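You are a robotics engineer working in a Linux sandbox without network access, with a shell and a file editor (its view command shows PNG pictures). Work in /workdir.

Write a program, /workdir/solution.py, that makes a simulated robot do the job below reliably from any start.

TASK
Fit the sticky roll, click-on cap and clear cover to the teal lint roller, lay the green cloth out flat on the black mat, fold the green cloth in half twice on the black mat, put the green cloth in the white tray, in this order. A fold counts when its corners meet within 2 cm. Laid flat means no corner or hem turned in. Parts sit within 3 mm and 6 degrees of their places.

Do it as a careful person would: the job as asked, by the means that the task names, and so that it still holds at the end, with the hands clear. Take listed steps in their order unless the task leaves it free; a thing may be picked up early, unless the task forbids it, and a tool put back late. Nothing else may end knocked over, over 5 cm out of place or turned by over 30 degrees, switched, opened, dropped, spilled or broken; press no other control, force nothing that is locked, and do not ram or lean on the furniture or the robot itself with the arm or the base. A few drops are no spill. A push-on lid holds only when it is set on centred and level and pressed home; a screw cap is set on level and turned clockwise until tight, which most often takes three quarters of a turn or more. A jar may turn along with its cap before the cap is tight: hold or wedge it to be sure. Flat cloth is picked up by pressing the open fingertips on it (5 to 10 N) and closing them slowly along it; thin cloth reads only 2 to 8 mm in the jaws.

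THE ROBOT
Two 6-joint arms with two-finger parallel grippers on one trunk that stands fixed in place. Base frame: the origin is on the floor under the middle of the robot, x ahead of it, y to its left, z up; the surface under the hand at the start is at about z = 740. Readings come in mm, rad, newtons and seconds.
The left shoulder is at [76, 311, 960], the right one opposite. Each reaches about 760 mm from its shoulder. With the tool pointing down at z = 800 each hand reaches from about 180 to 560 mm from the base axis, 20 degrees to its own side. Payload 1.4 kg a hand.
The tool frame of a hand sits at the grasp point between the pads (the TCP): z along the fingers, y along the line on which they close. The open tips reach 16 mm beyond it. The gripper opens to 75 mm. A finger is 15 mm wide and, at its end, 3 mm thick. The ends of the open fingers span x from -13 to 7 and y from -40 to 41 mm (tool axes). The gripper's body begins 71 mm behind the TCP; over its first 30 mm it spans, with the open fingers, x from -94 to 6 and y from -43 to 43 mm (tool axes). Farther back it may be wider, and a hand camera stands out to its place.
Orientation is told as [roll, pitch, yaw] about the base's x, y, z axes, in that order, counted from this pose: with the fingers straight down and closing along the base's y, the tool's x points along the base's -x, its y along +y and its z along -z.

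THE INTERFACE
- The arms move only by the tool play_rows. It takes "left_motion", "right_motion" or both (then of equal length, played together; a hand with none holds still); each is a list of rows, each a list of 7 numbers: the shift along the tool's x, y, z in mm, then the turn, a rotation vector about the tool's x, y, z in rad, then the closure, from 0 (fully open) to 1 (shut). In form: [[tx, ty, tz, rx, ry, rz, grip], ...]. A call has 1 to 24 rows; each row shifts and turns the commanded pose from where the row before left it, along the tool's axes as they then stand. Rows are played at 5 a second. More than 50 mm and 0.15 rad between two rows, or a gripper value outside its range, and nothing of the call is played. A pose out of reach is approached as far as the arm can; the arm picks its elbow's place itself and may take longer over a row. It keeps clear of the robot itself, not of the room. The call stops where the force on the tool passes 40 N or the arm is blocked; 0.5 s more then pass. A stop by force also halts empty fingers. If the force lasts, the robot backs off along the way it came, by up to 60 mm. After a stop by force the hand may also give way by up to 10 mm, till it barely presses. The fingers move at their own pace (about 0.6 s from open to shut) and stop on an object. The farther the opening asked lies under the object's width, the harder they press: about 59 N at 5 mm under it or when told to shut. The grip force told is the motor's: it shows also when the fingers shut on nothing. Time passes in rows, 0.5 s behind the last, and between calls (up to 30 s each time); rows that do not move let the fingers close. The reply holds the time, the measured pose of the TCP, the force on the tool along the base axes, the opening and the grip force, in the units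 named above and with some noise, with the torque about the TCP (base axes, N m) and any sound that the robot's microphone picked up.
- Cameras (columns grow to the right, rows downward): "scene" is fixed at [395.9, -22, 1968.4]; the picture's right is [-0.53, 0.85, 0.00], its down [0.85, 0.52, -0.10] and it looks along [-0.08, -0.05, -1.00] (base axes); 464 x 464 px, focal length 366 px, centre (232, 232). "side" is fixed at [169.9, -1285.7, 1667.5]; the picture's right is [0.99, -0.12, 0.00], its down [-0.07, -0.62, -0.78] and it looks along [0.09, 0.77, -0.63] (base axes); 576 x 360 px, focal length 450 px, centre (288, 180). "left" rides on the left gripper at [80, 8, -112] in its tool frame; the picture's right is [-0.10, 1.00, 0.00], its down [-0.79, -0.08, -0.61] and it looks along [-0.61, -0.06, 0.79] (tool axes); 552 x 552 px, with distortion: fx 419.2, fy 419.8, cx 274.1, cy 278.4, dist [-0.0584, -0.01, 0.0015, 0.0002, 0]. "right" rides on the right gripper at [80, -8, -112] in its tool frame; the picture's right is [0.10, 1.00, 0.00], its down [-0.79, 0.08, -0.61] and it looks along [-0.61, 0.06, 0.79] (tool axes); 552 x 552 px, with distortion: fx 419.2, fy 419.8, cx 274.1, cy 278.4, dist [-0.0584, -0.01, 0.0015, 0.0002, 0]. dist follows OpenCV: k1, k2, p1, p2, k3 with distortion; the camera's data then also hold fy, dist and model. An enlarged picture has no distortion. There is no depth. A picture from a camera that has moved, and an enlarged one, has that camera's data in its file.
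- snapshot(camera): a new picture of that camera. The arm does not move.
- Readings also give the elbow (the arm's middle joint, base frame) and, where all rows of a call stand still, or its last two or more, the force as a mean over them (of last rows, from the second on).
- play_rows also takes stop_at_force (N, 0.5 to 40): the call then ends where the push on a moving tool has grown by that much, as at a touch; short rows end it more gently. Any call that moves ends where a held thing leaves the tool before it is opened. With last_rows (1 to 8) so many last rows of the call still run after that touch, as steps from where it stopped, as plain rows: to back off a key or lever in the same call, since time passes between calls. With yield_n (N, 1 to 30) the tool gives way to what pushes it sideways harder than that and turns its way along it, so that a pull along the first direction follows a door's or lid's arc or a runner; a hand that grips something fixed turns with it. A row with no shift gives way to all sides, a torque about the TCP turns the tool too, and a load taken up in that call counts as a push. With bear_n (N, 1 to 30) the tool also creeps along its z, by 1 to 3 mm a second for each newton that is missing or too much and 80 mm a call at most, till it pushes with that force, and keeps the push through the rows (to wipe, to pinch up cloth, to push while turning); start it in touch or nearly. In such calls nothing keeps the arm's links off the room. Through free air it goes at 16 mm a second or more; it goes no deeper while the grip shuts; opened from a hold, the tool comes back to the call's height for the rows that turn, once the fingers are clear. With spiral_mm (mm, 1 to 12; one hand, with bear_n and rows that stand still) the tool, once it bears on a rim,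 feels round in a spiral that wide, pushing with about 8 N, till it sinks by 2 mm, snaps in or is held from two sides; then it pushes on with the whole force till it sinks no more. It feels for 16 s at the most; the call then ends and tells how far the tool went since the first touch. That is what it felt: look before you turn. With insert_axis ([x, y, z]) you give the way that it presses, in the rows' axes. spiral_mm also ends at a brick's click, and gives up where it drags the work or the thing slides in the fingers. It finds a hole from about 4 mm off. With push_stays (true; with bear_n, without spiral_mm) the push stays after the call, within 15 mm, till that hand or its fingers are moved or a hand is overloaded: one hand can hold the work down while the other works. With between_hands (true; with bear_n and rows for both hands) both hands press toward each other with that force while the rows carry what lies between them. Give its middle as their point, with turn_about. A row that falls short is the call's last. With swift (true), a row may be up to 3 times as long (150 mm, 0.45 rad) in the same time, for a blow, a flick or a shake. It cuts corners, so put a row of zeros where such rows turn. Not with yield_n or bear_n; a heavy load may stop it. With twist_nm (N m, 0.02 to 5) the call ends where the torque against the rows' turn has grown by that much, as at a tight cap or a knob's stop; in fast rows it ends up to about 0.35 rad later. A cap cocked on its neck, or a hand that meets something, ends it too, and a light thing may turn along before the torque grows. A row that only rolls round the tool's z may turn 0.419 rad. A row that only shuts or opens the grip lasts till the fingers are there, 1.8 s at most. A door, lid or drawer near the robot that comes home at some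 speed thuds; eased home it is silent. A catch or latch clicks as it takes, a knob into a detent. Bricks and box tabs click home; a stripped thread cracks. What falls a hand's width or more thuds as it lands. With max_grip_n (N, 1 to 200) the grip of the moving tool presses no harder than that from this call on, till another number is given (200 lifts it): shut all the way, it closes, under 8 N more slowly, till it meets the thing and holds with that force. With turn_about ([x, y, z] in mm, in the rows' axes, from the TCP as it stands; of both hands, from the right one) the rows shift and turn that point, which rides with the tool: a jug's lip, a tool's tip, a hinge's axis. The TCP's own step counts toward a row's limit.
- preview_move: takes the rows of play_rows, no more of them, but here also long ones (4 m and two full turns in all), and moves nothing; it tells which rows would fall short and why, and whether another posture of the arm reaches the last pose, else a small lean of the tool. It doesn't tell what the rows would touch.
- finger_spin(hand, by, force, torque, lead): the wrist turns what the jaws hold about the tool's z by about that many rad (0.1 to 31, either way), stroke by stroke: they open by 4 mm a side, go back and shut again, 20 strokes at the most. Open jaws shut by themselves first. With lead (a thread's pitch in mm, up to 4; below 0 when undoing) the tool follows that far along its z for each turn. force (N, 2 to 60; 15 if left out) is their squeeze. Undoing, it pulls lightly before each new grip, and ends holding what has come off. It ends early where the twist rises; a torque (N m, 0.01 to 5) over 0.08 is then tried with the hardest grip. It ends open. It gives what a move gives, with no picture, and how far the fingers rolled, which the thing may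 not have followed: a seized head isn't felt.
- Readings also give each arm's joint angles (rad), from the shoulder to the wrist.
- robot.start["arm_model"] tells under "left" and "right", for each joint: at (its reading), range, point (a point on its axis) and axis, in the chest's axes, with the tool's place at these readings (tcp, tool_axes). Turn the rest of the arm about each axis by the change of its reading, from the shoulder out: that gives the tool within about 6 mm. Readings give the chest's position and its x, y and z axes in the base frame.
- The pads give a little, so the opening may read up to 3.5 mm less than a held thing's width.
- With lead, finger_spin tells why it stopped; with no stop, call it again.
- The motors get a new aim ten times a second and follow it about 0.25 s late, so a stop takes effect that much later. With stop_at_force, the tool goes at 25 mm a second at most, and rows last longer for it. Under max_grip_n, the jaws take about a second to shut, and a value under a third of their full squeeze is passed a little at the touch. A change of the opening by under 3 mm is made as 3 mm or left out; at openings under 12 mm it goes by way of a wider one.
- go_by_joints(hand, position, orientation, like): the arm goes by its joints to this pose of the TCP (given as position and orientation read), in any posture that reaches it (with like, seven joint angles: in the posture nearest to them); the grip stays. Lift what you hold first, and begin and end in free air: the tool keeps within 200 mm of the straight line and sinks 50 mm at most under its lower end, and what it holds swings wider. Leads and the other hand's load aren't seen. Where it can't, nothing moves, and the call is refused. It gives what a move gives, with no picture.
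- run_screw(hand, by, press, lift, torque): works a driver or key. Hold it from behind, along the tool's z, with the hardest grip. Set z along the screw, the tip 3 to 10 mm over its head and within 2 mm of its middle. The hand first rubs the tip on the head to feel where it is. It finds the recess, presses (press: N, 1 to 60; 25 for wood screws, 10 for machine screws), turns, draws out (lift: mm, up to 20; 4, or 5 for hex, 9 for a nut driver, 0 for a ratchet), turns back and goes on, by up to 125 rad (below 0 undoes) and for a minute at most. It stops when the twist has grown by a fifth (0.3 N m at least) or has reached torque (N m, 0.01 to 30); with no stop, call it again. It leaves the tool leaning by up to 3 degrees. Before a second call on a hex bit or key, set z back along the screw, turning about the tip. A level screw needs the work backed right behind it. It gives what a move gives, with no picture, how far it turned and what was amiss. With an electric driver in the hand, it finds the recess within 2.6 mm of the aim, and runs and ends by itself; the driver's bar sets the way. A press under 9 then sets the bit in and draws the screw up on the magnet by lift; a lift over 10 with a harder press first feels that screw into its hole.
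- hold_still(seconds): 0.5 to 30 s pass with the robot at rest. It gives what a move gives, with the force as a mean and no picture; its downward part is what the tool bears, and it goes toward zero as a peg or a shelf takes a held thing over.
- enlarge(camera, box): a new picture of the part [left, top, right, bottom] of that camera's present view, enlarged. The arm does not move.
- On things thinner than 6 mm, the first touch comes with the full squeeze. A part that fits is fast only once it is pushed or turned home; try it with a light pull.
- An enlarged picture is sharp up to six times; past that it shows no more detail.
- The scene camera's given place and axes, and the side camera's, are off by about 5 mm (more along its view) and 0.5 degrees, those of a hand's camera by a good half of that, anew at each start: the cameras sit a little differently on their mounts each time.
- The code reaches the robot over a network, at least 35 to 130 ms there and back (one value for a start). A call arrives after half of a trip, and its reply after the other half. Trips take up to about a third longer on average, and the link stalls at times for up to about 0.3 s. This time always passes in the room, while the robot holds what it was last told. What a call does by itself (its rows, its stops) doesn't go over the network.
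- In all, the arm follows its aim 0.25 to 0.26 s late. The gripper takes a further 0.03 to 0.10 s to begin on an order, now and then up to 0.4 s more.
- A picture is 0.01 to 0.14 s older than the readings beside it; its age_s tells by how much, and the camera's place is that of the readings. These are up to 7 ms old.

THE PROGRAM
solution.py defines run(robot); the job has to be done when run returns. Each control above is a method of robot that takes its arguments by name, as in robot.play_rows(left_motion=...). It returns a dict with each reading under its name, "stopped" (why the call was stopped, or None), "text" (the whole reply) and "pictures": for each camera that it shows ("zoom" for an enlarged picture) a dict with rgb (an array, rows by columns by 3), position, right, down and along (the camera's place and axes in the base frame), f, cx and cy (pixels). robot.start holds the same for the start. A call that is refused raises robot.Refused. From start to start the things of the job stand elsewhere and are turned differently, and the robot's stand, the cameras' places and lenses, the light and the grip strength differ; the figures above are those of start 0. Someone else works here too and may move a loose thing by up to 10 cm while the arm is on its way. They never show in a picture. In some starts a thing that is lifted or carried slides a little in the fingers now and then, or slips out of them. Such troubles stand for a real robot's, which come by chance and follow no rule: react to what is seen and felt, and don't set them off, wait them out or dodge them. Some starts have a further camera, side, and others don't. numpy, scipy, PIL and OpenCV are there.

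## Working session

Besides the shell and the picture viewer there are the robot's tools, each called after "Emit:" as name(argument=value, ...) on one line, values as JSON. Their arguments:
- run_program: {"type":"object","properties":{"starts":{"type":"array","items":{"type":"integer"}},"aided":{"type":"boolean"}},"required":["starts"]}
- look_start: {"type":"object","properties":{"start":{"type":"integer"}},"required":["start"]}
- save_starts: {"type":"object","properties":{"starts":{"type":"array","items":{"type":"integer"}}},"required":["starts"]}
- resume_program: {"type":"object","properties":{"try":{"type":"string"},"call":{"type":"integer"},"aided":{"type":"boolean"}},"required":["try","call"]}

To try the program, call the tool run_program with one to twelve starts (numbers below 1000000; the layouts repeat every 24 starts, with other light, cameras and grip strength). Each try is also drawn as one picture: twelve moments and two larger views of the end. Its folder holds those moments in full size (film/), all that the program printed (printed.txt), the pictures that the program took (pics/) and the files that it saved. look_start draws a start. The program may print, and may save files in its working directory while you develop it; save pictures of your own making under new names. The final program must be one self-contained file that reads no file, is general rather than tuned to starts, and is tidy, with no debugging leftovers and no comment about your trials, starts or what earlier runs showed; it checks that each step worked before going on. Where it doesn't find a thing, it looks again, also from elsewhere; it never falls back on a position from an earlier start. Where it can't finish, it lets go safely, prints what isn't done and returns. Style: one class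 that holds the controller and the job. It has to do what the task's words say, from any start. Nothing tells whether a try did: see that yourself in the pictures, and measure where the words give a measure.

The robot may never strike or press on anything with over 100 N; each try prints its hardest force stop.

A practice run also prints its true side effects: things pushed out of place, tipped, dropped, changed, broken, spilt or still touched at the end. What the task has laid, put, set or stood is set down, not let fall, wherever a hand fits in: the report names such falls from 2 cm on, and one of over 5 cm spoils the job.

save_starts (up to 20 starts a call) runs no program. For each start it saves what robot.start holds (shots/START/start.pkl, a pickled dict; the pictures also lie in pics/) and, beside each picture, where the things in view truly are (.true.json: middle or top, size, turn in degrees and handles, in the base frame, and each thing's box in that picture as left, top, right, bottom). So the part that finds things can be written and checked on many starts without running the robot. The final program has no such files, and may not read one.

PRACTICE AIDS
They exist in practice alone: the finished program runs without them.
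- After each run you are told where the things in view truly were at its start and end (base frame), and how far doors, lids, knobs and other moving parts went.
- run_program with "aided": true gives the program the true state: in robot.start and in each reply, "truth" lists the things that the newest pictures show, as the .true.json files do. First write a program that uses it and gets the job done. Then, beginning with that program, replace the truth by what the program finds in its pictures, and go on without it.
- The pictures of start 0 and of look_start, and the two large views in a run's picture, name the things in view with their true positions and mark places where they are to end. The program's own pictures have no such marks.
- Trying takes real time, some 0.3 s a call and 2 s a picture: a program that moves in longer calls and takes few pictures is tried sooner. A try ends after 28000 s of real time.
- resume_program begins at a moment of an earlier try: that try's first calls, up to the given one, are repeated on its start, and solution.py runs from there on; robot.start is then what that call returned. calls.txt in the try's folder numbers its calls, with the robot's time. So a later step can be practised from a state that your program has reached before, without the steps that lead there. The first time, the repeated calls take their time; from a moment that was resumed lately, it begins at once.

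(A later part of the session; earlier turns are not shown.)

Emit:
run_program(starts=[26,27,30,31,33,34,36,39,40,42,44,45], aided=true)

```text
start 26: the program ran to its end; ended at 10 s after 7 calls; force stops 0; side effects: none; picture: runs/014_start26/film.png
truly, at the start (base frame, mm): teal lint roller middle [486.0, 203.0, 832.0], turned 127.0 degrees; sticky roll middle [593.0, 225.0, 790.0], turned -106.0 degrees; clear cover middle [513.0, 314.0, 800.0], turned -78.0 degrees; click-on cap middle [681.0, 181.0, 746.0], turned -32.0 degrees; green cloth middle [346.0, 246.0, 764.0], its own corners [[261.0, 278.0, 743.0], [341.0, 206.0, 741.0], [277.0, 197.0, 757.0], [433.0, 372.0, 745.0]], 22% lying open; black mat top [475.0, -105.0, 740.0], turned -90.0 degrees; cloth tray top [385.0, -485.0, 744.0], turned -90.0 degrees
truly, at the end (base frame, mm): teal lint roller middle [486.0, 203.0, 832.0], turned 127.0 degrees; sticky roll middle [593.0, 225.0, 790.0], turned -106.0 degrees; clear cover middle [513.0, 314.0, 800.0], turned -78.0 degrees; click-on cap middle [681.0, 181.0, 746.0], turned -32.0 degrees; green cloth middle [346.0, 246.0, 764.0], its own corners [[261.0, 278.0, 743.0], [341.0, 206.0, 741.0], [277.0, 197.0, 757.0], [433.0, 372.0, 745.0]], 22% lying open; black mat top [475.0, -105.0, 740.0], turned -90.0 degrees; cloth tray top [385.0, -485.0, 744.0], turned -90.0 degrees; white tray middle [385.0, -485.0, 752.0], turned -90.0 degrees

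start 27: the program ran to its end; ended at 10 s after 7 calls; force stops 0; side effects: none; picture: runs/014_start27/film.png
truly, at the start (base frame, mm): teal lint roller middle [495.0, 329.0, 832.0], turned -89.0 degrees; sticky roll middle [578.0, 298.0, 790.0], turned -163.0 degrees; clear cover middle [637.0, 213.0, 800.0], turned -152.0 degrees; click-on cap middle [460.0, 213.0, 746.0], turned 173.0 degrees; green cloth middle [336.0, 345.0, 762.0], its own corners [[248.0, 387.0, 745.0], [332.0, 299.0, 742.0], [273.0, 286.0, 769.0], [427.0, 469.0, 744.0]], 23% lying open; black mat top [475.0, -55.0, 740.0], turned -90.0 degrees; cloth tray top [385.0, -435.0, 744.0], turned -90.0 degrees
truly, at the end (base frame, mm): teal lint roller middle [495.0, 329.0, 832.0], turned -89.0 degrees; sticky roll middle [578.0, 298.0, 790.0], turned -163.0 degrees; clear cover middle [637.0, 213.0, 800.0], turned -152.0 degrees; click-on cap middle [460.0, 213.0, 746.0], turned 173.0 degrees; green cloth middle [336.0, 345.0, 762.0], its own corners [[248.0, 387.0, 745.0], [332.0, 299.0, 742.0], [273.0, 286.0, 769.0], [427.0, 469.0, 744.0]], 23% lying open; black mat top [475.0, -55.0, 740.0], turned -90.0 degrees; cloth tray top [385.0, -435.0, 744.0], turned -90.0 degrees; white tray middle [385.0, -435.0, 752.0], turned -90.0 degrees

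start 30: the program ran to its end; ended at 10 s after 7 calls; force stops 0; side effects: none; picture: runs/014_start30/film.png
truly, at the start (base frame, mm): teal lint roller middle [489.0, 228.0, 832.0], turned 110.0 degrees; sticky roll middle [536.0, 339.0, 790.0], turned -42.0 degrees; clear cover middle [597.0, 251.0, 800.0], turned -68.0 degrees; click-on cap middle [481.0, 440.0, 746.0], turned 120.0 degrees; green cloth middle [332.0, 335.0, 763.0], its own corners [[244.0, 374.0, 742.0], [328.0, 300.0, 742.0], [258.0, 300.0, 756.0], [427.0, 454.0, 745.0]], 22% lying open; black mat top [475.0, -55.0, 740.0], turned -90.0 degrees; cloth tray top [385.0, -435.0, 744.0], turned -90.0 degrees
truly, at the end (base frame, mm): teal lint roller middle [489.0, 228.0, 832.0], turned 110.0 degrees; sticky roll middle [536.0, 339.0, 790.0], turned -42.0 degrees; clear cover middle [597.0, 251.0, 800.0], turned -68.0 degrees; click-on cap middle [481.0, 440.0, 746.0], turned 120.0 degrees; green cloth middle [332.0, 335.0, 763.0], its own corners [[244.0, 374.0, 742.0], [328.0, 300.0, 742.0], [258.0, 300.0, 756.0], [427.0, 454.0, 745.0]], 22% lying open; black mat top [475.0, -55.0, 740.0], turned -90.0 degrees; cloth tray top [385.0, -435.0, 744.0], turned -90.0 degrees; white tray middle [385.0, -435.0, 752.0], turned -90.0 degrees

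start 31: the program ran to its end; ended at 10 s after 7 calls; force stops 0; side effects: none; picture: runs/014_start31/film.png
truly, at the start (base frame, mm): teal lint roller middle [426.0, 212.0, 832.0], turned -102.0 degrees; sticky roll middle [699.0, 214.0, 790.0], turned -99.0 degrees; clear cover middle [478.0, 319.0, 800.0], turned 89.0 degrees; click-on cap middle [589.0, 167.0, 746.0], turned -170.0 degrees; green cloth middle [298.0, 323.0, 763.0], its own corners [[213.0, 367.0, 758.0], [284.0, 287.0, 742.0], [217.0, 294.0, 761.0], [384.0, 453.0, 743.0]], 22% lying open; black mat top [425.0, -105.0, 740.0], turned -90.0 degrees; cloth tray top [335.0, -485.0, 744.0], turned -90.0 degrees
truly, at the end (base frame, mm): teal lint roller middle [426.0, 212.0, 832.0], turned -102.0 degrees; sticky roll middle [699.0, 214.0, 790.0], turned -99.0 degrees; clear cover middle [478.0, 319.0, 800.0], turned 89.0 degrees; click-on cap middle [589.0, 167.0, 746.0], turned -170.0 degrees; green cloth middle [298.0, 323.0, 763.0], its own corners [[213.0, 367.0, 758.0], [284.0, 287.0, 742.0], [217.0, 294.0, 761.0], [384.0, 453.0, 743.0]], 22% lying open; black mat top [425.0, -105.0, 740.0], turned -90.0 degrees; cloth tray top [335.0, -485.0, 744.0], turned -90.0 degrees; white tray middle [335.0, -485.0, 752.0], turned -90.0 degrees

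start 33: the program ran to its end; ended at 10 s after 7 calls; force stops 0; side effects: none; picture: runs/014_start33/film.png
truly, at the start (base frame, mm): teal lint roller middle [675.0, 341.0, 832.0], turned 175.0 degrees; sticky roll middle [513.0, 330.0, 790.0], turned 177.0 degrees; clear cover middle [537.0, 225.0, 800.0], turned -127.0 degrees; click-on cap middle [626.0, 260.0, 746.0], turned -120.0 degrees; green cloth middle [387.0, 342.0, 763.0], its own corners [[299.0, 391.0, 747.0], [380.0, 298.0, 742.0], [321.0, 285.0, 769.0], [482.0, 465.0, 744.0]], 24% lying open; black mat top [525.0, -55.0, 740.0], turned -90.0 degrees; cloth tray top [435.0, -435.0, 744.0], turned -90.0 degrees
truly, at the end (base frame, mm): teal lint roller middle [675.0, 341.0, 832.0], turned 175.0 degrees; sticky roll middle [513.0, 330.0, 790.0], turned 177.0 degrees; clear cover middle [537.0, 225.0, 800.0], turned -127.0 degrees; click-on cap middle [626.0, 260.0, 746.0], turned -120.0 degrees; green cloth middle [387.0, 342.0, 763.0], its own corners [[299.0, 391.0, 747.0], [380.0, 298.0, 742.0], [321.0, 285.0, 769.0], [482.0, 465.0, 744.0]], 24% lying open; black mat top [525.0, -55.0, 740.0], turned -90.0 degrees; cloth tray top [435.0, -435.0, 744.0], turned -90.0 degrees

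start 34: the program ran to its end; ended at 10 s after 7 calls; force stops 0; side effects: none; picture: runs/014_start34/film.png
truly, at the start (base frame, mm): teal lint roller middle [704.0, 245.0, 832.0], turned -62.0 degrees; sticky roll middle [409.0, 236.0, 790.0], turned -163.0 degrees; clear cover middle [560.0, 373.0, 800.0], turned 46.0 degrees; click-on cap middle [554.0, 166.0, 746.0], turned -78.0 degrees; green cloth middle [298.0, 296.0, 764.0], its own corners [[204.0, 338.0, 767.0], [288.0, 255.0, 742.0], [229.0, 246.0, 757.0], [365.0, 434.0, 746.0]], 23% lying open; black mat top [425.0, -105.0, 740.0], turned -90.0 degrees; cloth tray top [335.0, -485.0, 744.0], turned -90.0 degrees
truly, at the end (base frame, mm): teal lint roller middle [704.0, 245.0, 832.0], turned -62.0 degrees; sticky roll middle [409.0, 236.0, 790.0], turned -163.0 degrees; clear cover middle [560.0, 373.0, 800.0], turned 46.0 degrees; click-on cap middle [554.0, 166.0, 746.0], turned -78.0 degrees; green cloth middle [298.0, 296.0, 764.0], its own corners [[204.0, 338.0, 767.0], [288.0, 255.0, 742.0], [229.0, 246.0, 757.0], [365.0, 434.0, 746.0]], 23% lying open; black mat top [425.0, -105.0, 740.0], turned -90.0 degrees; cloth tray top [335.0, -485.0, 744.0], turned -90.0 degrees; white tray middle [335.0, -485.0, 752.0], turned -90.0 degrees

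start 36: the program ran to its end; ended at 9 s after 7 calls; force stops 0; side effects: none; picture: runs/014_start36/film.png
truly, at the start (base frame, mm): teal lint roller middle [653.0, 333.0, 832.0], turned -122.0 degrees; sticky roll middle [409.0, 335.0, 790.0], turned 12.0 degrees; clear cover middle [563.0, 462.0, 800.0], turned -91.0 degrees; click-on cap middle [551.0, 284.0, 746.0], turned -97.0 degrees; green cloth middle [301.0, 424.0, 766.0], its own corners [[221.0, 471.0, 751.0], [289.0, 379.0, 741.0], [259.0, 338.0, 789.0], [396.0, 542.0, 746.0]], 22% lying open; black mat top [425.0, -5.0, 740.0], turned -90.0 degrees; cloth tray top [335.0, -385.0, 744.0], turned -90.0 degrees; white tray middle [335.0, -385.0, 752.0], turned -90.0 degrees; upholstery soap pack middle [520.0, -295.0, 749.0], turned 0.0 degrees; chair glide pack middle [520.0, -380.0, 749.0], turned 0.0 degrees
truly, at the end (base frame, mm): teal lint roller middle [653.0, 333.0, 832.0], turned -122.0 degrees; sticky roll middle [409.0, 335.0, 790.0], turned 12.0 degrees; clear cover middle [563.0, 462.0, 800.0], turned -91.0 degrees; click-on cap middle [551.0, 284.0, 746.0], turned -97.0 degrees; green cloth middle [301.0, 424.0, 766.0], its own corners [[221.0, 471.0, 751.0], [289.0, 379.0, 741.0], [259.0, 338.0, 789.0], [396.0, 542.0, 746.0]], 22% lying open; black mat top [425.0, -5.0, 740.0], turned -90.0 degrees; cloth tray top [335.0, -385.0, 744.0], turned -90.0 degrees; white tray middle [335.0, -385.0, 752.0], turned -90.0 degrees

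start 39: the program ran to its end; ended at 9 s after 7 calls; force stops 0; side effects: none; picture: runs/014_start39/film.png
truly, at the start (base frame, mm): teal lint roller middle [750.0, 211.0, 832.0], turned -12.0 degrees; sticky roll middle [511.0, 165.0, 790.0], turned 137.0 degrees; clear cover middle [542.0, 324.0, 800.0], turned -46.0 degrees; click-on cap middle [652.0, 214.0, 746.0], turned -72.0 degrees; green cloth middle [291.0, 315.0, 763.0], its own corners [[249.0, 411.0, 744.0], [279.0, 269.0, 741.0], [243.0, 236.0, 781.0], [379.0, 439.0, 745.0]], 25% lying open; black mat top [425.0, -105.0, 740.0], turned -90.0 degrees; cloth tray top [335.0, -485.0, 744.0], turned -90.0 degrees
truly, at the end (base frame, mm): teal lint roller middle [750.0, 211.0, 832.0], turned -12.0 degrees; sticky roll middle [511.0, 165.0, 790.0], turned 137.0 degrees; clear cover middle [542.0, 324.0, 800.0], turned -46.0 degrees; click-on cap middle [652.0, 214.0, 746.0], turned -72.0 degrees; green cloth middle [291.0, 315.0, 763.0], its own corners [[249.0, 411.0, 744.0], [279.0, 269.0, 741.0], [243.0, 236.0, 781.0], [379.0, 439.0, 745.0]], 25% lying open; black mat top [425.0, -105.0, 740.0], turned -90.0 degrees; cloth tray top [335.0, -485.0, 744.0], turned -90.0 degrees; white tray middle [335.0, -485.0, 752.0], turned -90.0 degrees

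start 40: the program ran to its end; ended at 10 s after 7 calls; force stops 0; side effects: none; picture: runs/014_start40/film.png
truly, at the start (base frame, mm): teal lint roller middle [488.0, 141.0, 832.0], turned 3.0 degrees; sticky roll middle [657.0, 150.0, 790.0], turned -42.0 degrees; clear cover middle [671.0, 281.0, 800.0], turned -137.0 degrees; click-on cap middle [501.0, 391.0, 746.0], turned -118.0 degrees; green cloth middle [338.0, 241.0, 763.0], its own corners [[244.0, 267.0, 742.0], [339.0, 197.0, 741.0], [275.0, 181.0, 763.0], [412.0, 377.0, 744.0]], 23% lying open; black mat top [475.0, -155.0, 740.0], turned -90.0 degrees; cloth tray top [385.0, -535.0, 744.0], turned -90.0 degrees
truly, at the end (base frame, mm): teal lint roller middle [488.0, 141.0, 832.0], turned 3.0 degrees; sticky roll middle [657.0, 150.0, 790.0], turned -42.0 degrees; clear cover middle [671.0, 281.0, 800.0], turned -137.0 degrees; click-on cap middle [501.0, 391.0, 746.0], turned -118.0 degrees; green cloth middle [338.0, 241.0, 763.0], its own corners [[244.0, 267.0, 742.0], [339.0, 197.0, 741.0], [275.0, 181.0, 763.0], [412.0, 377.0, 744.0]], 23% lying open; black mat top [475.0, -155.0, 740.0], turned -90.0 degrees; cloth tray top [385.0, -535.0, 744.0], turned -90.0 degrees; white tray middle [385.0, -535.0, 752.0], turned -90.0 degrees

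start 42: the program ran to its end; ended at 10 s after 7 calls; force stops 0; side effects: none; picture: runs/014_start42/film.png
truly, at the start (base frame, mm): teal lint roller middle [698.0, 244.0, 832.0], turned 96.0 degrees; sticky roll middle [497.0, 349.0, 790.0], turned -157.0 degrees; clear cover middle [613.0, 419.0, 800.0], turned 32.0 degrees; click-on cap middle [455.0, 201.0, 746.0], turned 10.0 degrees; green cloth middle [347.0, 305.0, 762.0], its own corners [[258.0, 340.0, 745.0], [344.0, 267.0, 741.0], [297.0, 227.0, 768.0], [426.0, 440.0, 746.0]], 22% lying open; black mat top [475.0, -55.0, 740.0], turned -90.0 degrees; cloth tray top [385.0, -435.0, 744.0], turned -90.0 degrees
truly, at the end (base frame, mm): teal lint roller middle [698.0, 244.0, 832.0], turned 96.0 degrees; sticky roll middle [497.0, 349.0, 790.0], turned -157.0 degrees; clear cover middle [613.0, 419.0, 800.0], turned 32.0 degrees; click-on cap middle [455.0, 201.0, 746.0], turned 10.0 degrees; green cloth middle [347.0, 305.0, 762.0], its own corners [[258.0, 340.0, 745.0], [344.0, 267.0, 741.0], [297.0, 227.0, 768.0], [426.0, 440.0, 746.0]], 22% lying open; black mat top [475.0, -55.0, 740.0], turned -90.0 degrees; cloth tray top [385.0, -435.0, 744.0], turned -90.0 degrees; white tray middle [385.0, -435.0, 752.0], turned -90.0 degrees

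start 44: the program ran to its end; ended at 9 s after 7 calls; force stops 0; side effects: none; picture: runs/014_start44/film.png
truly, at the start (base frame, mm): teal lint roller middle [533.0, 208.0, 832.0], turned -178.0 degrees; sticky roll middle [474.0, 313.0, 790.0], turned 93.0 degrees; clear cover middle [706.0, 162.0, 800.0], turned 175.0 degrees; click-on cap middle [635.0, 159.0, 746.0], turned 176.0 degrees; green cloth middle [372.0, 304.0, 764.0], its own corners [[293.0, 354.0, 758.0], [364.0, 258.0, 741.0], [325.0, 227.0, 780.0], [457.0, 429.0, 746.0]], 22% lying open; black mat top [475.0, -105.0, 740.0], turned -90.0 degrees; cloth tray top [385.0, -485.0, 744.0], turned -90.0 degrees
truly, at the end (base frame, mm): teal lint roller middle [533.0, 208.0, 832.0], turned -178.0 degrees; sticky roll middle [474.0, 313.0, 790.0], turned 93.0 degrees; clear cover middle [706.0, 162.0, 800.0], turned 175.0 degrees; click-on cap middle [635.0, 159.0, 746.0], turned 176.0 degrees; green cloth middle [372.0, 304.0, 764.0], its own corners [[293.0, 354.0, 758.0], [364.0, 258.0, 741.0], [325.0, 227.0, 780.0], [457.0, 429.0, 746.0]], 22% lying open; black mat top [475.0, -105.0, 740.0], turned -90.0 degrees; cloth tray top [385.0, -485.0, 744.0], turned -90.0 degrees; white tray middle [385.0, -485.0, 752.0], turned -90.0 degrees

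start 45: the program ran to its end; ended at 9 s after 7 calls; force stops 0; side effects: none; picture: runs/014_start45/film.png
truly, at the start (base frame, mm): teal lint roller middle [490.0, 96.0, 832.0], turned -78.0 degrees; sticky roll middle [697.0, 91.0, 790.0], turned 96.0 degrees; clear cover middle [603.0, 72.0, 800.0], turned -51.0 degrees; click-on cap middle [537.0, 200.0, 746.0], turned 129.0 degrees; green cloth middle [345.0, 120.0, 763.0], its own corners [[259.0, 162.0, 743.0], [342.0, 78.0, 741.0], [270.0, 74.0, 766.0], [437.0, 245.0, 744.0]], 23% lying open; black mat top [475.0, -205.0, 740.0], turned -90.0 degrees; cloth tray top [385.0, -585.0, 744.0], turned -90.0 degrees
truly, at the end (base frame, mm): teal lint roller middle [490.0, 96.0, 832.0], turned -78.0 degrees; sticky roll middle [697.0, 91.0, 790.0], turned 96.0 degrees; clear cover middle [603.0, 72.0, 800.0], turned -51.0 degrees; click-on cap middle [537.0, 200.0, 746.0], turned 129.0 degrees; green cloth middle [345.0, 120.0, 763.0], its own corners [[259.0, 162.0, 743.0], [342.0, 78.0, 741.0], [270.0, 74.0, 766.0], [437.0, 245.0, 744.0]], 23% lying open; black mat top [475.0, -205.0, 740.0], turned -90.0 degrees; cloth tray top [385.0, -585.0, 744.0], turned -90.0 degrees; white tray middle [385.0, -585.0, 752.0], turned -90.0 degrees
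```

```bash
cd /workdir && ls -la . src dev runs && cat build.sh && wc -l src/* dev/*.py
```

```text
.:
total 88
drwxr-xr-x  9 agent agent  4096 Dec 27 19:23 .
drwxr-xr-x 22 root  root   4096 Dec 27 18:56 ..
drwxr-xr-x  2 agent agent  4096 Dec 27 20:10 __pycache__
-rwxr-xr-x  1 agent agent   492 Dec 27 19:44 build.sh
drwxr-xr-x  2 agent agent  4096 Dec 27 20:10 dev
drwxr-xr-x  2 agent agent  4096 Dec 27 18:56 pics
drwxr-xr-x 31 agent agent  4096 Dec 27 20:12 runs
drwxr-xr-x 26 agent agent  4096 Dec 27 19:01 shots
-rw-r--r--  1 agent agent 48098 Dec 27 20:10 solution.py
drwxr-xr-x  2 agent agent  4096 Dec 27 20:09 src
drwxr-xr-x  3 agent agent  4096 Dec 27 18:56 start0

dev:
total 525420
drwxr-xr-x 2 agent agent      4096 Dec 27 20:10 .
drwxr-xr-x 9 agent agent      4096 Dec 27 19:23 ..
-rw-r--r-- 1 agent agent       436 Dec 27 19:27 cal1.py
-rw-r--r-- 1 agent agent      1912 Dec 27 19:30 cal2.py
-rw-r--r-- 1 agent agent   1071446 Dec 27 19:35 cal3.pkl
-rw-r--r-- 1 agent agent      1176 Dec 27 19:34 cal3.py
-rw-r--r-- 1 agent agent      2351 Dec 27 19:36 cal4.py
-rw-r--r-- 1 agent agent       244 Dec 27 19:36 cal5.py
-rw-r--r-- 1 agent agent       816 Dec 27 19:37 cal6.npy
-rw-r--r-- 1 agent agent      1839 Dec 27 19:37 cal6.py
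-rw-r--r-- 1 agent agent      1478 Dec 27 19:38 cal7.py
-rw-r--r-- 1 agent agent      2678 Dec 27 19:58 clkit.py
-rw-r--r-- 1 agent agent      1589 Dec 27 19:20 const.py
-rw-r--r-- 1 agent agent      2398 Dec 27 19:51 dbg.py
-rw-r--r-- 1 agent agent      4513 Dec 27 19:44 exp_asm1.py
-rw-r--r-- 1 agent agent      2595 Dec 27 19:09 exp_cal.py
-rw-r--r-- 1 agent agent       645 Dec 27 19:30 exp_cal2.py
-rw-r--r-- 1 agent agent      2117 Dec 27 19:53 exp_cl1.py
-rw-r--r-- 1 agent agent      4089 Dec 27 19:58 exp_cl2.py
-rw-r--r-- 1 agent agent      2440 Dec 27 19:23 exp_data.py
-rw-r--r-- 1 agent agent      2295 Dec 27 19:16 exp_id.py
-rw-r--r-- 1 agent agent       466 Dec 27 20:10 exp_zone.py
-rw-r--r-- 1 agent agent      2497 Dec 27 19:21 fing.py
-rw-r--r-- 1 agent agent      4851 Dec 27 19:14 fit1.py
-rw-r--r-- 1 agent agent 131755385 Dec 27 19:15 fit_006_start22_left.pkl
-rw-r--r-- 1 agent agent 131757145 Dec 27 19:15 fit_006_start22_right.pkl
-rw-r--r-- 1 agent agent 131748610 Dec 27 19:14 fit_006_start3_left.pkl
-rw-r--r-- 1 agent agent 131761225 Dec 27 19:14 fit_006_start3_right.pkl
-rw-r--r-- 1 agent agent       325 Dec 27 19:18 id.py
-rw-r--r-- 1 agent agent      2161 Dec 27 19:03 kin.py
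-rw-r--r-- 1 agent agent      1313 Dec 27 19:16 lag.py
-rw-r--r-- 1 agent agent   3853979 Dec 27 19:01 m0.png
-rw-r--r-- 1 agent agent   3893156 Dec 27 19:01 m1.png
-rw-r--r-- 1 agent agent       510 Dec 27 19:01 mont.py
-rw-r--r-- 1 agent agent       545 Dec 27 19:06 o1.py
-rw-r--r-- 1 agent agent      1229 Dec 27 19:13 o2.py
-rw-r--r-- 1 agent agent      1234 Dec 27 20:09 off.py
-rw-r--r-- 1 agent agent       568 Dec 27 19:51 sv.py
-rw-r--r-- 1 agent agent   2003291 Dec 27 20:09 t.png
-rw-r--r-- 1 agent agent       662 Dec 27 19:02 tile.py
-rw-r--r-- 1 agent agent       831 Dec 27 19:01 tr.py
-rw-r--r-- 1 agent agent      1622 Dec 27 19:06 u.py
-rw-r--r-- 1 agent agent      2243 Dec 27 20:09 x.py

runs:
total 124
drwxr-xr-x 31 agent agent 4096 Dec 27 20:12 .
drwxr-xr-x  9 agent agent 4096 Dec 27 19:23 ..
drwxr-xr-x  4 agent agent 4096 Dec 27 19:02 003_start0
drwxr-xr-x  4 agent agent 4096 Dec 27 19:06 004_start0
drwxr-xr-x  4 agent agent 4096 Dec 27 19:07 005_start22
drwxr-xr-x  4 agent agent 4096 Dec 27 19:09 005_start3
drwxr-xr-x  4 agent agent 4096 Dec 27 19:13 006_start22
drwxr-xr-x  4 agent agent 4096 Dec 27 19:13 006_start3
drwxr-xr-x  4 agent agent 4096 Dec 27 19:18 007_start3
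drwxr-xr-x  4 agent agent 4096 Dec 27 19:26 008_start0
drwxr-xr-x  4 agent agent 4096 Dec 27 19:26 008_start1
drwxr-xr-x  4 agent agent 4096 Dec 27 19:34 009_start0
drwxr-xr-x  4 agent agent 4096 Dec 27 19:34 009_start1
drwxr-xr-x  4 agent agent 4096 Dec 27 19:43 010_start0
drwxr-xr-x  4 agent agent 4096 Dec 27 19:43 010_start1
drwxr-xr-x  4 agent agent 4096 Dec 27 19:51 011_start0
drwxr-xr-x  4 agent agent 4096 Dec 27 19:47 011_start1
drwxr-xr-x  4 agent agent 4096 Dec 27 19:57 012_start0
drwxr-xr-x  4 agent agent 4096 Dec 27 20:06 013_start0
drwxr-xr-x  4 agent agent 4096 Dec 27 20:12 014_start26
drwxr-xr-x  4 agent agent 4096 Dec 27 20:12 014_start27
drwxr-xr-x  4 agent agent 4096 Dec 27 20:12 014_start30
drwxr-xr-x  4 agent agent 4096 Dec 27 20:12 014_start31
drwxr-xr-x  4 agent agent 4096 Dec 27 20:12 014_start33
drwxr-xr-x  4 agent agent 4096 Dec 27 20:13 014_start34
drwxr-xr-x  4 agent agent 4096 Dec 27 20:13 014_start36
drwxr-xr-x  4 agent agent 4096 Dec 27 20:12 014_start39
drwxr-xr-x  4 agent agent 4096 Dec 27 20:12 014_start40
drwxr-xr-x  4 agent agent 4096 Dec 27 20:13 014_start42
drwxr-xr-x  4 agent agent 4096 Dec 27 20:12 014_start44
drwxr-xr-x  4 agent agent 4096 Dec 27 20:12 014_start45

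src:
total 56
drwxr-xr-x 2 agent agent  4096 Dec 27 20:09 .
drwxr-xr-x 9 agent agent  4096 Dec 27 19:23 ..
-rw-r--r-- 1 agent agent 15367 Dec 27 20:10 a_head.py
-rw-r--r-- 1 agent agent  8000 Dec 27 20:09 b_parts.py
-rw-r--r-- 1 agent agent 21855 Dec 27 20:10 c_ctrl.py
#!/bin/bash
# usage: build.sh [experiment file [checkpoint]]
cd /workdir
if [ -n "$1" ]; then cat src/[a-y]_*.py dev/dbg.py "$1" > solution.py
 if [ -n "$2" ]; then python3 -c "
import sys,base64,zlib,pickle
b=open('$2','rb').read(); print('RESUME=',base64.b64encode(zlib.compress(b))); print('resume at call',pickle.loads(b)['n'],file=sys.stderr)" >> solution.py; else echo "RESUME=None" >> solution.py; fi
else cat src/[a-z]_*.py > solution.py; fi
python3 -m py_compile solution.py && date
   328 src/a_head.py
   146 src/b_parts.py
   395 src/c_ctrl.py
     8 dev/cal1.py
    32 dev/cal2.py
    22 dev/cal3.py
    31 dev/cal4.py
     6 dev/cal5.py
    25 dev/cal6.py
    18 dev/cal7.py
    45 dev/clkit.py
    25 dev/const.py
    40 dev/dbg.py
    58 dev/exp_asm1.py
    39 dev/exp_cal.py
    14 dev/exp_cal2.py
    26 dev/exp_cl1.py
    63 dev/exp_cl2.py
    34 dev/exp_data.py
    36 dev/exp_id.py
     9 dev/exp_zone.py
    42 dev/fing.py
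    78 dev/fit1.py
     6 dev/id.py
    44 dev/kin.py
    24 dev/lag.py
    11 dev/mont.py
     9 dev/o1.py
    21 dev/o2.py
    19 dev/off.py
     8 dev/sv.py
    17 dev/tile.py
    13 dev/tr.py
    35 dev/u.py
    27 dev/x.py
  1754 total
```

```bash
cd /workdir && cat src/a_head.py
```

```text
"""Assembles a lint roller, then spreads, folds and stows a cloth with two soft arms.

Lengths are in mm, angles in rad, poses are 4 x 4 matrices in the base frame.
"""
import cv2
import numpy as np
from scipy import ndimage, optimize
from scipy.spatial.transform import Rotation

deg = np.radians
UP = np.array([0.0, 0.0, 1.0])
HANDS = ("left", "right")
SIDE = {"left": 1.0, "right": -1.0}

# The arms. Joint order: base, shoulder, elbow, wrist pitch, wrist yaw, roll.
TOOL_DOWN = np.diag([-1.0, 1.0, -1.0])
TOOL_AHEAD = np.array([[0.0, 0.0, 1.0], [0.0, 1.0, 0.0], [-1.0, 0.0, 0.0]])
LINKS = np.array([[20.0, 0, 0], [0, 0, 264.0], [245.0, 0, 60.0], [74.0, 0, 0]])
WRIST_TO_TCP = np.array([44.0, 0.0, 166.3])
JOINT_LOW = np.array([-2.4, -0.55, -1.10, -1.47, -1.45, -1.98])
JOINT_HIGH = np.array([2.4, 2.0, 1.40, 1.47, 1.45, 1.98])
STIFFNESS = np.array([75e3, 75e3, 75e3, 17e3, 17e3, 17e3])  # N mm per rad
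FRICTION_LAG = deg([0.25, 0.72, 0.42, 0.35, 0.30, 0.32])
MOTOR_PLAY = deg([0.16, 0.05, 0.01, 0.02, 0.06, 0.04])  # the link trails the motor
WEIGHT_PLAY = deg([0.0, 0.05, 0.0, 0.13, 0.08, 0.07])  # the link hangs on one flank of its gears
FLEX = deg([0.0, 0.05, 0.0, 0.25, 0.36, 0.0])  # per N m
OPENING = 75.0
TIP = 16.0

# Straight pieces of a finger's outline as its camera sees it: two ends and the way outward,
# each as (x, distance from the pad's face, z).
FINGER_EDGES = np.array([
    [[4.6, 0.4, 16.0], [4.6, 1.2, 16.0], [1, 0, 1]],
    [[4.0, 4.7, 12.0], [5.0, 7.4, -8.0], [0, 1, 0]],
    [[6.0, 10.1, -19.0], [6.0, 19.8, -42.0], [0, 1, 0]],
    [[-2.9, 0.0, 14.5], [-7.0, 0.0, 11.0], [0, -1, 0]],
    [[-15.9, 0.0, 1.0], [-37.2, 0.0, -32.0], [0, -1, 0]]])

TABLE = 740.0
MAT_SIZE = np.array([440.0, 490.0])
TABLE_LOW, TABLE_HIGH = np.array([-240.0, -560.0]), np.array([450.0, 900.0])  # from the mat's middle


class Trouble(Exception):
    """A step of the job could not be done."""


# ---------------------------------------------------------------- geometry

def unit(vectors):
    vectors = np.asarray(vectors, float)
    return vectors / np.maximum(np.linalg.norm(vectors, axis=-1, keepdims=True), 1e-9)


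def turn(axis, angle):
    """Rotation matrices about the x, y or z axis (0, 1, 2)."""
    angle = np.asarray(angle, float)
    i, j = (axis + 1) % 3, (axis + 2) % 3
    matrix = np.zeros(angle.shape + (3, 3))
    matrix[..., axis, axis] = 1.0
    matrix[..., i, i] = matrix[..., j, j] = np.cos(angle)
    matrix[..., j, i] = np.sin(angle)
    matrix[..., i, j] = -np.sin(angle)
    return matrix


def make_pose(position, rotation):
    position, rotation = np.asarray(position, float), np.asarray(rotation, float)
    pose = np.zeros(np.broadcast_shapes(position.shape[:-1], rotation.shape[:-2]) + (4, 4))
    pose[..., :3, :3], pose[..., :3, 3], pose[..., 3, 3] = rotation, position, 1.0
    return pose


def small_pose(shift_and_turn):
    return make_pose(shift_and_turn[..., :3], Rotation.from_rotvec(shift_and_turn[..., 3:]).as_matrix())


def tool_pose(position, yaw, tilt, roll=0.0):
    """The tool at a point, its fingers leaning by `tilt` from straight down toward `yaw`."""
    return make_pose(position, turn(2, yaw) @ turn(1, -np.asarray(tilt)) @ turn(0, roll) @ TOOL_DOWN)


def shifted(pose, shift):
    return make_pose(pose[..., :3, 3] + shift, pose[..., :3, :3])


def transform(pose, points):
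    return np.asarray(points, float) @ np.swapaxes(pose[..., :3, :3], -1, -2) + pose[..., None, :3, 3]


def rotation_between(start, end):
    """The rotation vector from one pose to another, in the axes of the first."""
    return Rotation.from_matrix(start[:3, :3].T @ end[:3, :3]).as_rotvec()


def blend(start, end, fractions):
    """Poses on the straight way between two poses."""
    fractions = np.asarray(fractions, float)[:, None]
    turns = Rotation.from_rotvec(fractions * rotation_between(start, end)).as_matrix()
    return make_pose(start[:3, 3] + fractions * (end[:3, 3] - start[:3, 3]), start[:3, :3] @ turns)


def along_polyline(corners, fractions):
    """Points at given fractions of each side of an open polyline, with the sides' directions."""
    sides = np.diff(corners, axis=0)
    points = corners[:-1, None] + np.asarray(fractions)[None, :, None] * sides[:, None]
    return points.reshape(-1, corners.shape[1]), np.repeat(unit(sides), len(fractions), axis=0)


def robust_fit(misfits, start, rounds=4, soft=1.5):
    """Parameters that make the misfits small, outliers aside; each is expected to be 0 +- 1."""
    values, identity = np.array(start, float), np.eye(len(start))
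    for _ in range(rounds):
        base = misfits(values)
        slopes = np.column_stack([(misfits(values + 1e-3 * step) - base) / 1e-3 for step in identity])
        change = np.zeros(len(values))
        for _ in range(6):
            weighted = slopes.T / (1.0 + ((base + slopes @ change) / soft) ** 2)
            change = -np.linalg.solve(weighted @ slopes + identity, weighted @ base + values)
        values = values + change
    return values


# ---------------------------------------------------------------- kinematics

def arm_base(hand):
    return np.array([60.0, 300.0 * SIDE[hand], 960.0])


def arm_chain(hand, joints):
    """Tool pose, the places of base, shoulder, elbow, wrist pitch and wrist, and the joint axes."""
    joints = np.asarray(joints, float)
    swing = turn(2, joints[..., 0])
    pitches = np.cumsum(joints[..., 1:4], axis=-1)
    frames = [swing] + [swing @ turn(1, pitches[..., i]) for i in range(3)]
    places = [np.broadcast_to(arm_base(hand), joints.shape[:-1] + (3,))]
    for frame, link in zip(frames, LINKS):
        places.append(places[-1] + frame @ link)
    rotation = frames[3] @ turn(2, joints[..., 4]) @ turn(0, joints[..., 5]) @ TOOL_AHEAD
    axes = [swing[..., 2]] + [swing[..., 1]] * 3 + [frames[3][..., 2], rotation[..., 2]]
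    pose = make_pose(places[4] + rotation @ WRIST_TO_TCP, rotation)
    return pose, np.stack(places, axis=-2), np.stack(axes, axis=-2)


def forward(hand, joints):
    return arm_chain(hand, joints)[0]


def inverse(hand, pose):
    """Joint angles for tool poses; a pose out of reach gives a stretched elbow."""
    rotation = pose[..., :3, :3]
    wrist = pose[..., :3, 3] - rotation @ WRIST_TO_TCP - arm_base(hand)
    swing = np.arctan2(wrist[..., 1], wrist[..., 0])
    local = turn(2, -swing) @ rotation @ TOOL_AHEAD.T
    pitch = np.arctan2(-local[..., 2, 0], local[..., 0, 0])
    yaw = np.arcsin(np.clip(local[..., 1, 0], -1, 1))
    roll = np.arctan2(-local[..., 1, 2], local[..., 1, 1])
    out = np.hypot(wrist[..., 0], wrist[..., 1]) - LINKS[0, 0] - LINKS[3, 0] * np.cos(pitch)
    high = wrist[..., 2] + LINKS[3, 0] * np.sin(pitch)
    upper, fore = np.linalg.norm(LINKS[1:3], axis=1)
    bend = np.arccos(np.clip((out ** 2 + high ** 2 - upper ** 2 - fore ** 2) / (2 * upper * fore), -1, 1))
    shoulder = np.arctan2(out, high) - np.arctan2(fore * np.sin(bend), upper + fore * np.cos(bend))
    elbow = bend - np.arctan2(LINKS[2, 0], LINKS[2, 2])
    return np.stack([swing, shoulder, elbow, pitch - shoulder - elbow, yaw, roll], axis=-1)


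def jacobian(hand, joints):
    """Shift of the TCP for each radian of each joint, one row a joint."""
    pose, places, axes = arm_chain(hand, joints)
    return np.cross(axes, pose[..., None, :3, 3] - places[..., [0, 1, 2, 3, 4, 4], :])


def sag(hand, joints):
    """How far the arm's weight turns each link away from its motor."""
    pose, places, axes = arm_chain(hand, joints)
    masses = [(places[..., 1:3, :].mean(axis=-2), 1.2, 1), (places[..., 2:4, :].mean(axis=-2), 1.0, 2),
              (places[..., 4, :], 0.85, 3), (transform(pose, [[-40, 0, -90]])[..., 0, :], 0.7, 5)]
    torques = np.zeros(axes.shape[:-1])
    for centre, mass, last in masses:
        levers = centre[..., None, :] - places[..., [0, 1, 2, 3, 4, 4], :]
        torques += np.sum(np.cross(levers, -0.00981 * mass * UP) * axes, axis=-1) * (np.arange(6) <= last)
    return FLEX * torques + WEIGHT_PLAY * np.tanh(torques / 0.05)


def base_error(hand, shift_and_turn):
    """The motion that takes an arm from its nominal place to its true one."""
    base = arm_base(hand)
    return shifted(small_pose(shift_and_turn), base) @ make_pose(-base, np.eye(3))


def hand_spheres(width):
    """The gripper with its camera as spheres (x, y, z, radius) in the tool frame."""
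    spheres = [(80, 0, -114, 22), (55, 0, -117, 11), (30, 0, -119, 9), (5, 0, -121, 9),
               (-44, 0, -115, 35), (-44, 0, -150, 35), (-44, 0, -185, 35), (-86, 0, -105, 18)]
    spheres += [(x, y, -86, 15) for x in (-8, -35, -62, -82) for y in (-31, 0, 31)]
    for z, thick, xs in ((12, 4, (2, -4)), (0, 8, (2, -12)), (-15, 12, (0, -16, -30)),
                         (-32, 18, (-3, -25, -48)), (-50, 24, (-6, -30, -55, -80)),
                         (-68, 26, (-7, -35, -62, -82))):
        spheres += [(x, side * (width + thick) / 2, z, thick / 2) for x in xs for side in (-1, 1)]
    return np.array(spheres, float)


def arm_spheres(hand, joints, in_hand):
    """Centres and radii of spheres that cover the arm and those given in the tool frame."""
    pose, places, axes = arm_chain(hand, joints)
    shoulder, elbow, pitch, wrist = (places[..., i, :] for i in range(1, 5))
    links = [(wrist + 62 * axes[..., 4, :], 42), (pitch, 42), (elbow, 52)]
    links += [(elbow + (pitch - elbow) * t, 42) for t in (0.2, 0.4, 0.6, 0.8)]
    links += [(shoulder + (elbow - shoulder) * t, 40) for t in (0.4, 0.7)]
    centres = np.concatenate([transform(pose, in_hand[:, :3]),
                              np.stack([centre for centre, _ in links], axis=-2)], axis=-2)
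    return centres, np.concatenate([in_hand[:, 3], [radius for _, radius in links]])


# ---------------------------------------------------------------- pictures

def camera_pose(picture):
    axes = np.column_stack([picture["right"], picture["down"], picture["along"]])
    return make_pose(picture["position"], Rotation.from_matrix(axes).as_matrix())


def project(view, points, pose=None):
    """Pixel places of points; those behind the camera come out far off the picture."""
    pose = view["pose"] if pose is None else pose
    local = (np.asarray(points, float) - pose[:3, 3]) @ pose[:3, :3]
    depth = local[..., 2:]
    return np.where(depth > 5.0, view["f"] * local[..., :2] / np.maximum(depth, 5.0) + view["centre"], -1e4)


def rays(view, pixels):
    flat = (np.asarray(pixels, float) - view["centre"]) / view["f"]
    return unit(np.concatenate([flat, np.ones(flat.shape[:-1] + (1,))], axis=-1) @ view["pose"][:3, :3].T)


def at_height(view, pixels, z):
    """The points at height z that are seen at these pixels."""
    origin, directions = view["pose"][:3, 3], rays(view, pixels)
    return origin + directions * (np.asarray(z)[..., None] - origin[2]) / np.minimum(directions[..., 2:], -1e-3)


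def sample(image, pixels, outside=np.nan):
    return ndimage.map_coordinates(image, [pixels[..., 1] - 0.5, pixels[..., 0] - 0.5], order=1, cval=outside)


def brightness(view, blur=1.0):
    return ndimage.gaussian_filter(np.log(view["rgb"].astype(np.float32).mean(axis=2) + 8.0), blur)


def plan_image(view, low, high, z, step):
    """The picture drawn on the level plane at height z; rows run along x, columns along y."""
    xs, ys = np.arange(low[0], high[0], step), np.arange(low[1], high[1], step)
    grid = np.stack(np.broadcast_arrays(xs[:, None], ys[None, :], z), axis=-1)
    pixels = (project(view, grid) - 0.5).astype(np.float32)
    return cv2.remap(view["rgb"], pixels[..., 0], pixels[..., 1], cv2.INTER_LINEAR)


def outward_normals(view, points, tangents, outward):
    """Pixel places of outline points, and the outline's outward normals in the picture."""
    pixels = project(view, points)
    along = unit(project(view, points + 0.2 * tangents) - pixels)
    normals = np.column_stack([-along[:, 1], along[:, 0]])
    facing = np.sum((project(view, points + 0.2 * outward) - pixels) * normals, axis=1)
    return pixels, normals * np.where(facing < 0, -1.0, 1.0)[:, None]


def rising_edges(image, pixels, normals, reach, least, share=0.0):
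    """The first rise of `image` along each normal that has a share of the steepest one there.

    Returns the places of the rises and which of them were found.
    """
    steps = np.arange(-reach, reach + 0.25, 0.5)
    profile = sample(image, pixels[:, None] + steps[None, :, None] * normals[:, None])
    rise = np.nan_to_num(profile[:, 4:] - profile[:, :-4], nan=-1.0)
    columns, rows = np.arange(rise.shape[1]), np.arange(len(rise))
    first = (rise > np.maximum(least, share * rise.max(axis=1, keepdims=True))).argmax(axis=1)[:, None]
    peak = np.where((columns >= first) & (columns < first + 10), rise, -1.0).argmax(axis=1)
    inner = np.clip(peak, 1, len(columns) - 2)
    before, top, after = (rise[rows, inner + k] for k in (-1, 0, 1))
    found = (top > least) & (peak == inner) & (before > 0) & (after > 0)
    fine = np.clip((before - after) / (2 * np.minimum(before - 2 * top + after, -1e-6)), -1, 1)
    return pixels + (steps[inner + 2] + 0.5 * fine)[:, None] * normals, found


def finger_outline(width):
    """Points on the outline of both fingers in the tool frame, with tangents and outward ways."""
    parts = []
    for mirror in ([1, -1, 1], [1, 1, 1]):
        for edge in FINGER_EDGES:
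            points, tangents = along_polyline((edge[:2] + [0, width / 2, 0]) * mirror, np.linspace(0, 1, 4))
            parts.append((points, tangents, np.tile(edge[2] * mirror, (len(points), 1))))
    return [np.concatenate(column) for column in zip(*parts)]


def mat_outline(mat, count=40):
    """Points on the edge of a mat given as (x, y, yaw), with tangents and outward ways."""
    square = np.array([[-1, -1, 0], [1, -1, 0], [1, 1, 0], [-1, 1, 0], [-1, -1, 0]]) * np.append(MAT_SIZE / 2, 0)
    corners = square @ turn(2, mat[2]).T + [mat[0], mat[1], TABLE]
    points, tangents = along_polyline(corners, np.linspace(0.02, 0.98, count))
    return points, tangents, np.cross(tangents, UP)


def gripper_mask(view, width):
    """The pixels of a hand camera's picture that its own gripper may cover."""
    mask = np.zeros(view["rgb"].shape[:2], np.uint8)
    finger = np.array([[8, -2, 19], [8, 7, 19], [-13, -2, 11], [8, 11, -12], [-50, -2, -45],
                       [8, -2, -72], [8, 28, -50], [8, 28, -75]]) + [0, width / 2, 0]
    body = np.array([[x, y, z] for x in (-60, 8) for y in (-70, 70) for z in (-63, -105)])
    for solid in (finger, finger * [1, -1, 1], body):
        outline = cv2.convexHull(project(view, solid, view["mount"]).astype(np.int32))
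        cv2.fillConvexPoly(mask, outline, 1)
    return mask


def in_sight(mask, pixels, border=4):
    """Which pixels lie in the picture and off the mask."""
    height, width = mask.shape
    inside = np.all((pixels > border) & (pixels < [width - border, height - border]), axis=-1)
    index = np.where(inside[..., None], pixels, 0).astype(int)
    return inside & (mask[index[..., 1], index[..., 0]] == 0)


def blobs(mask, least):
    """The connected patches of a mask that have at least so many pixels, largest first."""
    _, labels, stats, _ = cv2.connectedComponentsWithStats(mask.astype(np.uint8))
    order = np.argsort(-stats[1:, cv2.CC_STAT_AREA]) + 1
    return [labels == label for label in order if stats[label, cv2.CC_STAT_AREA] >= least]
```

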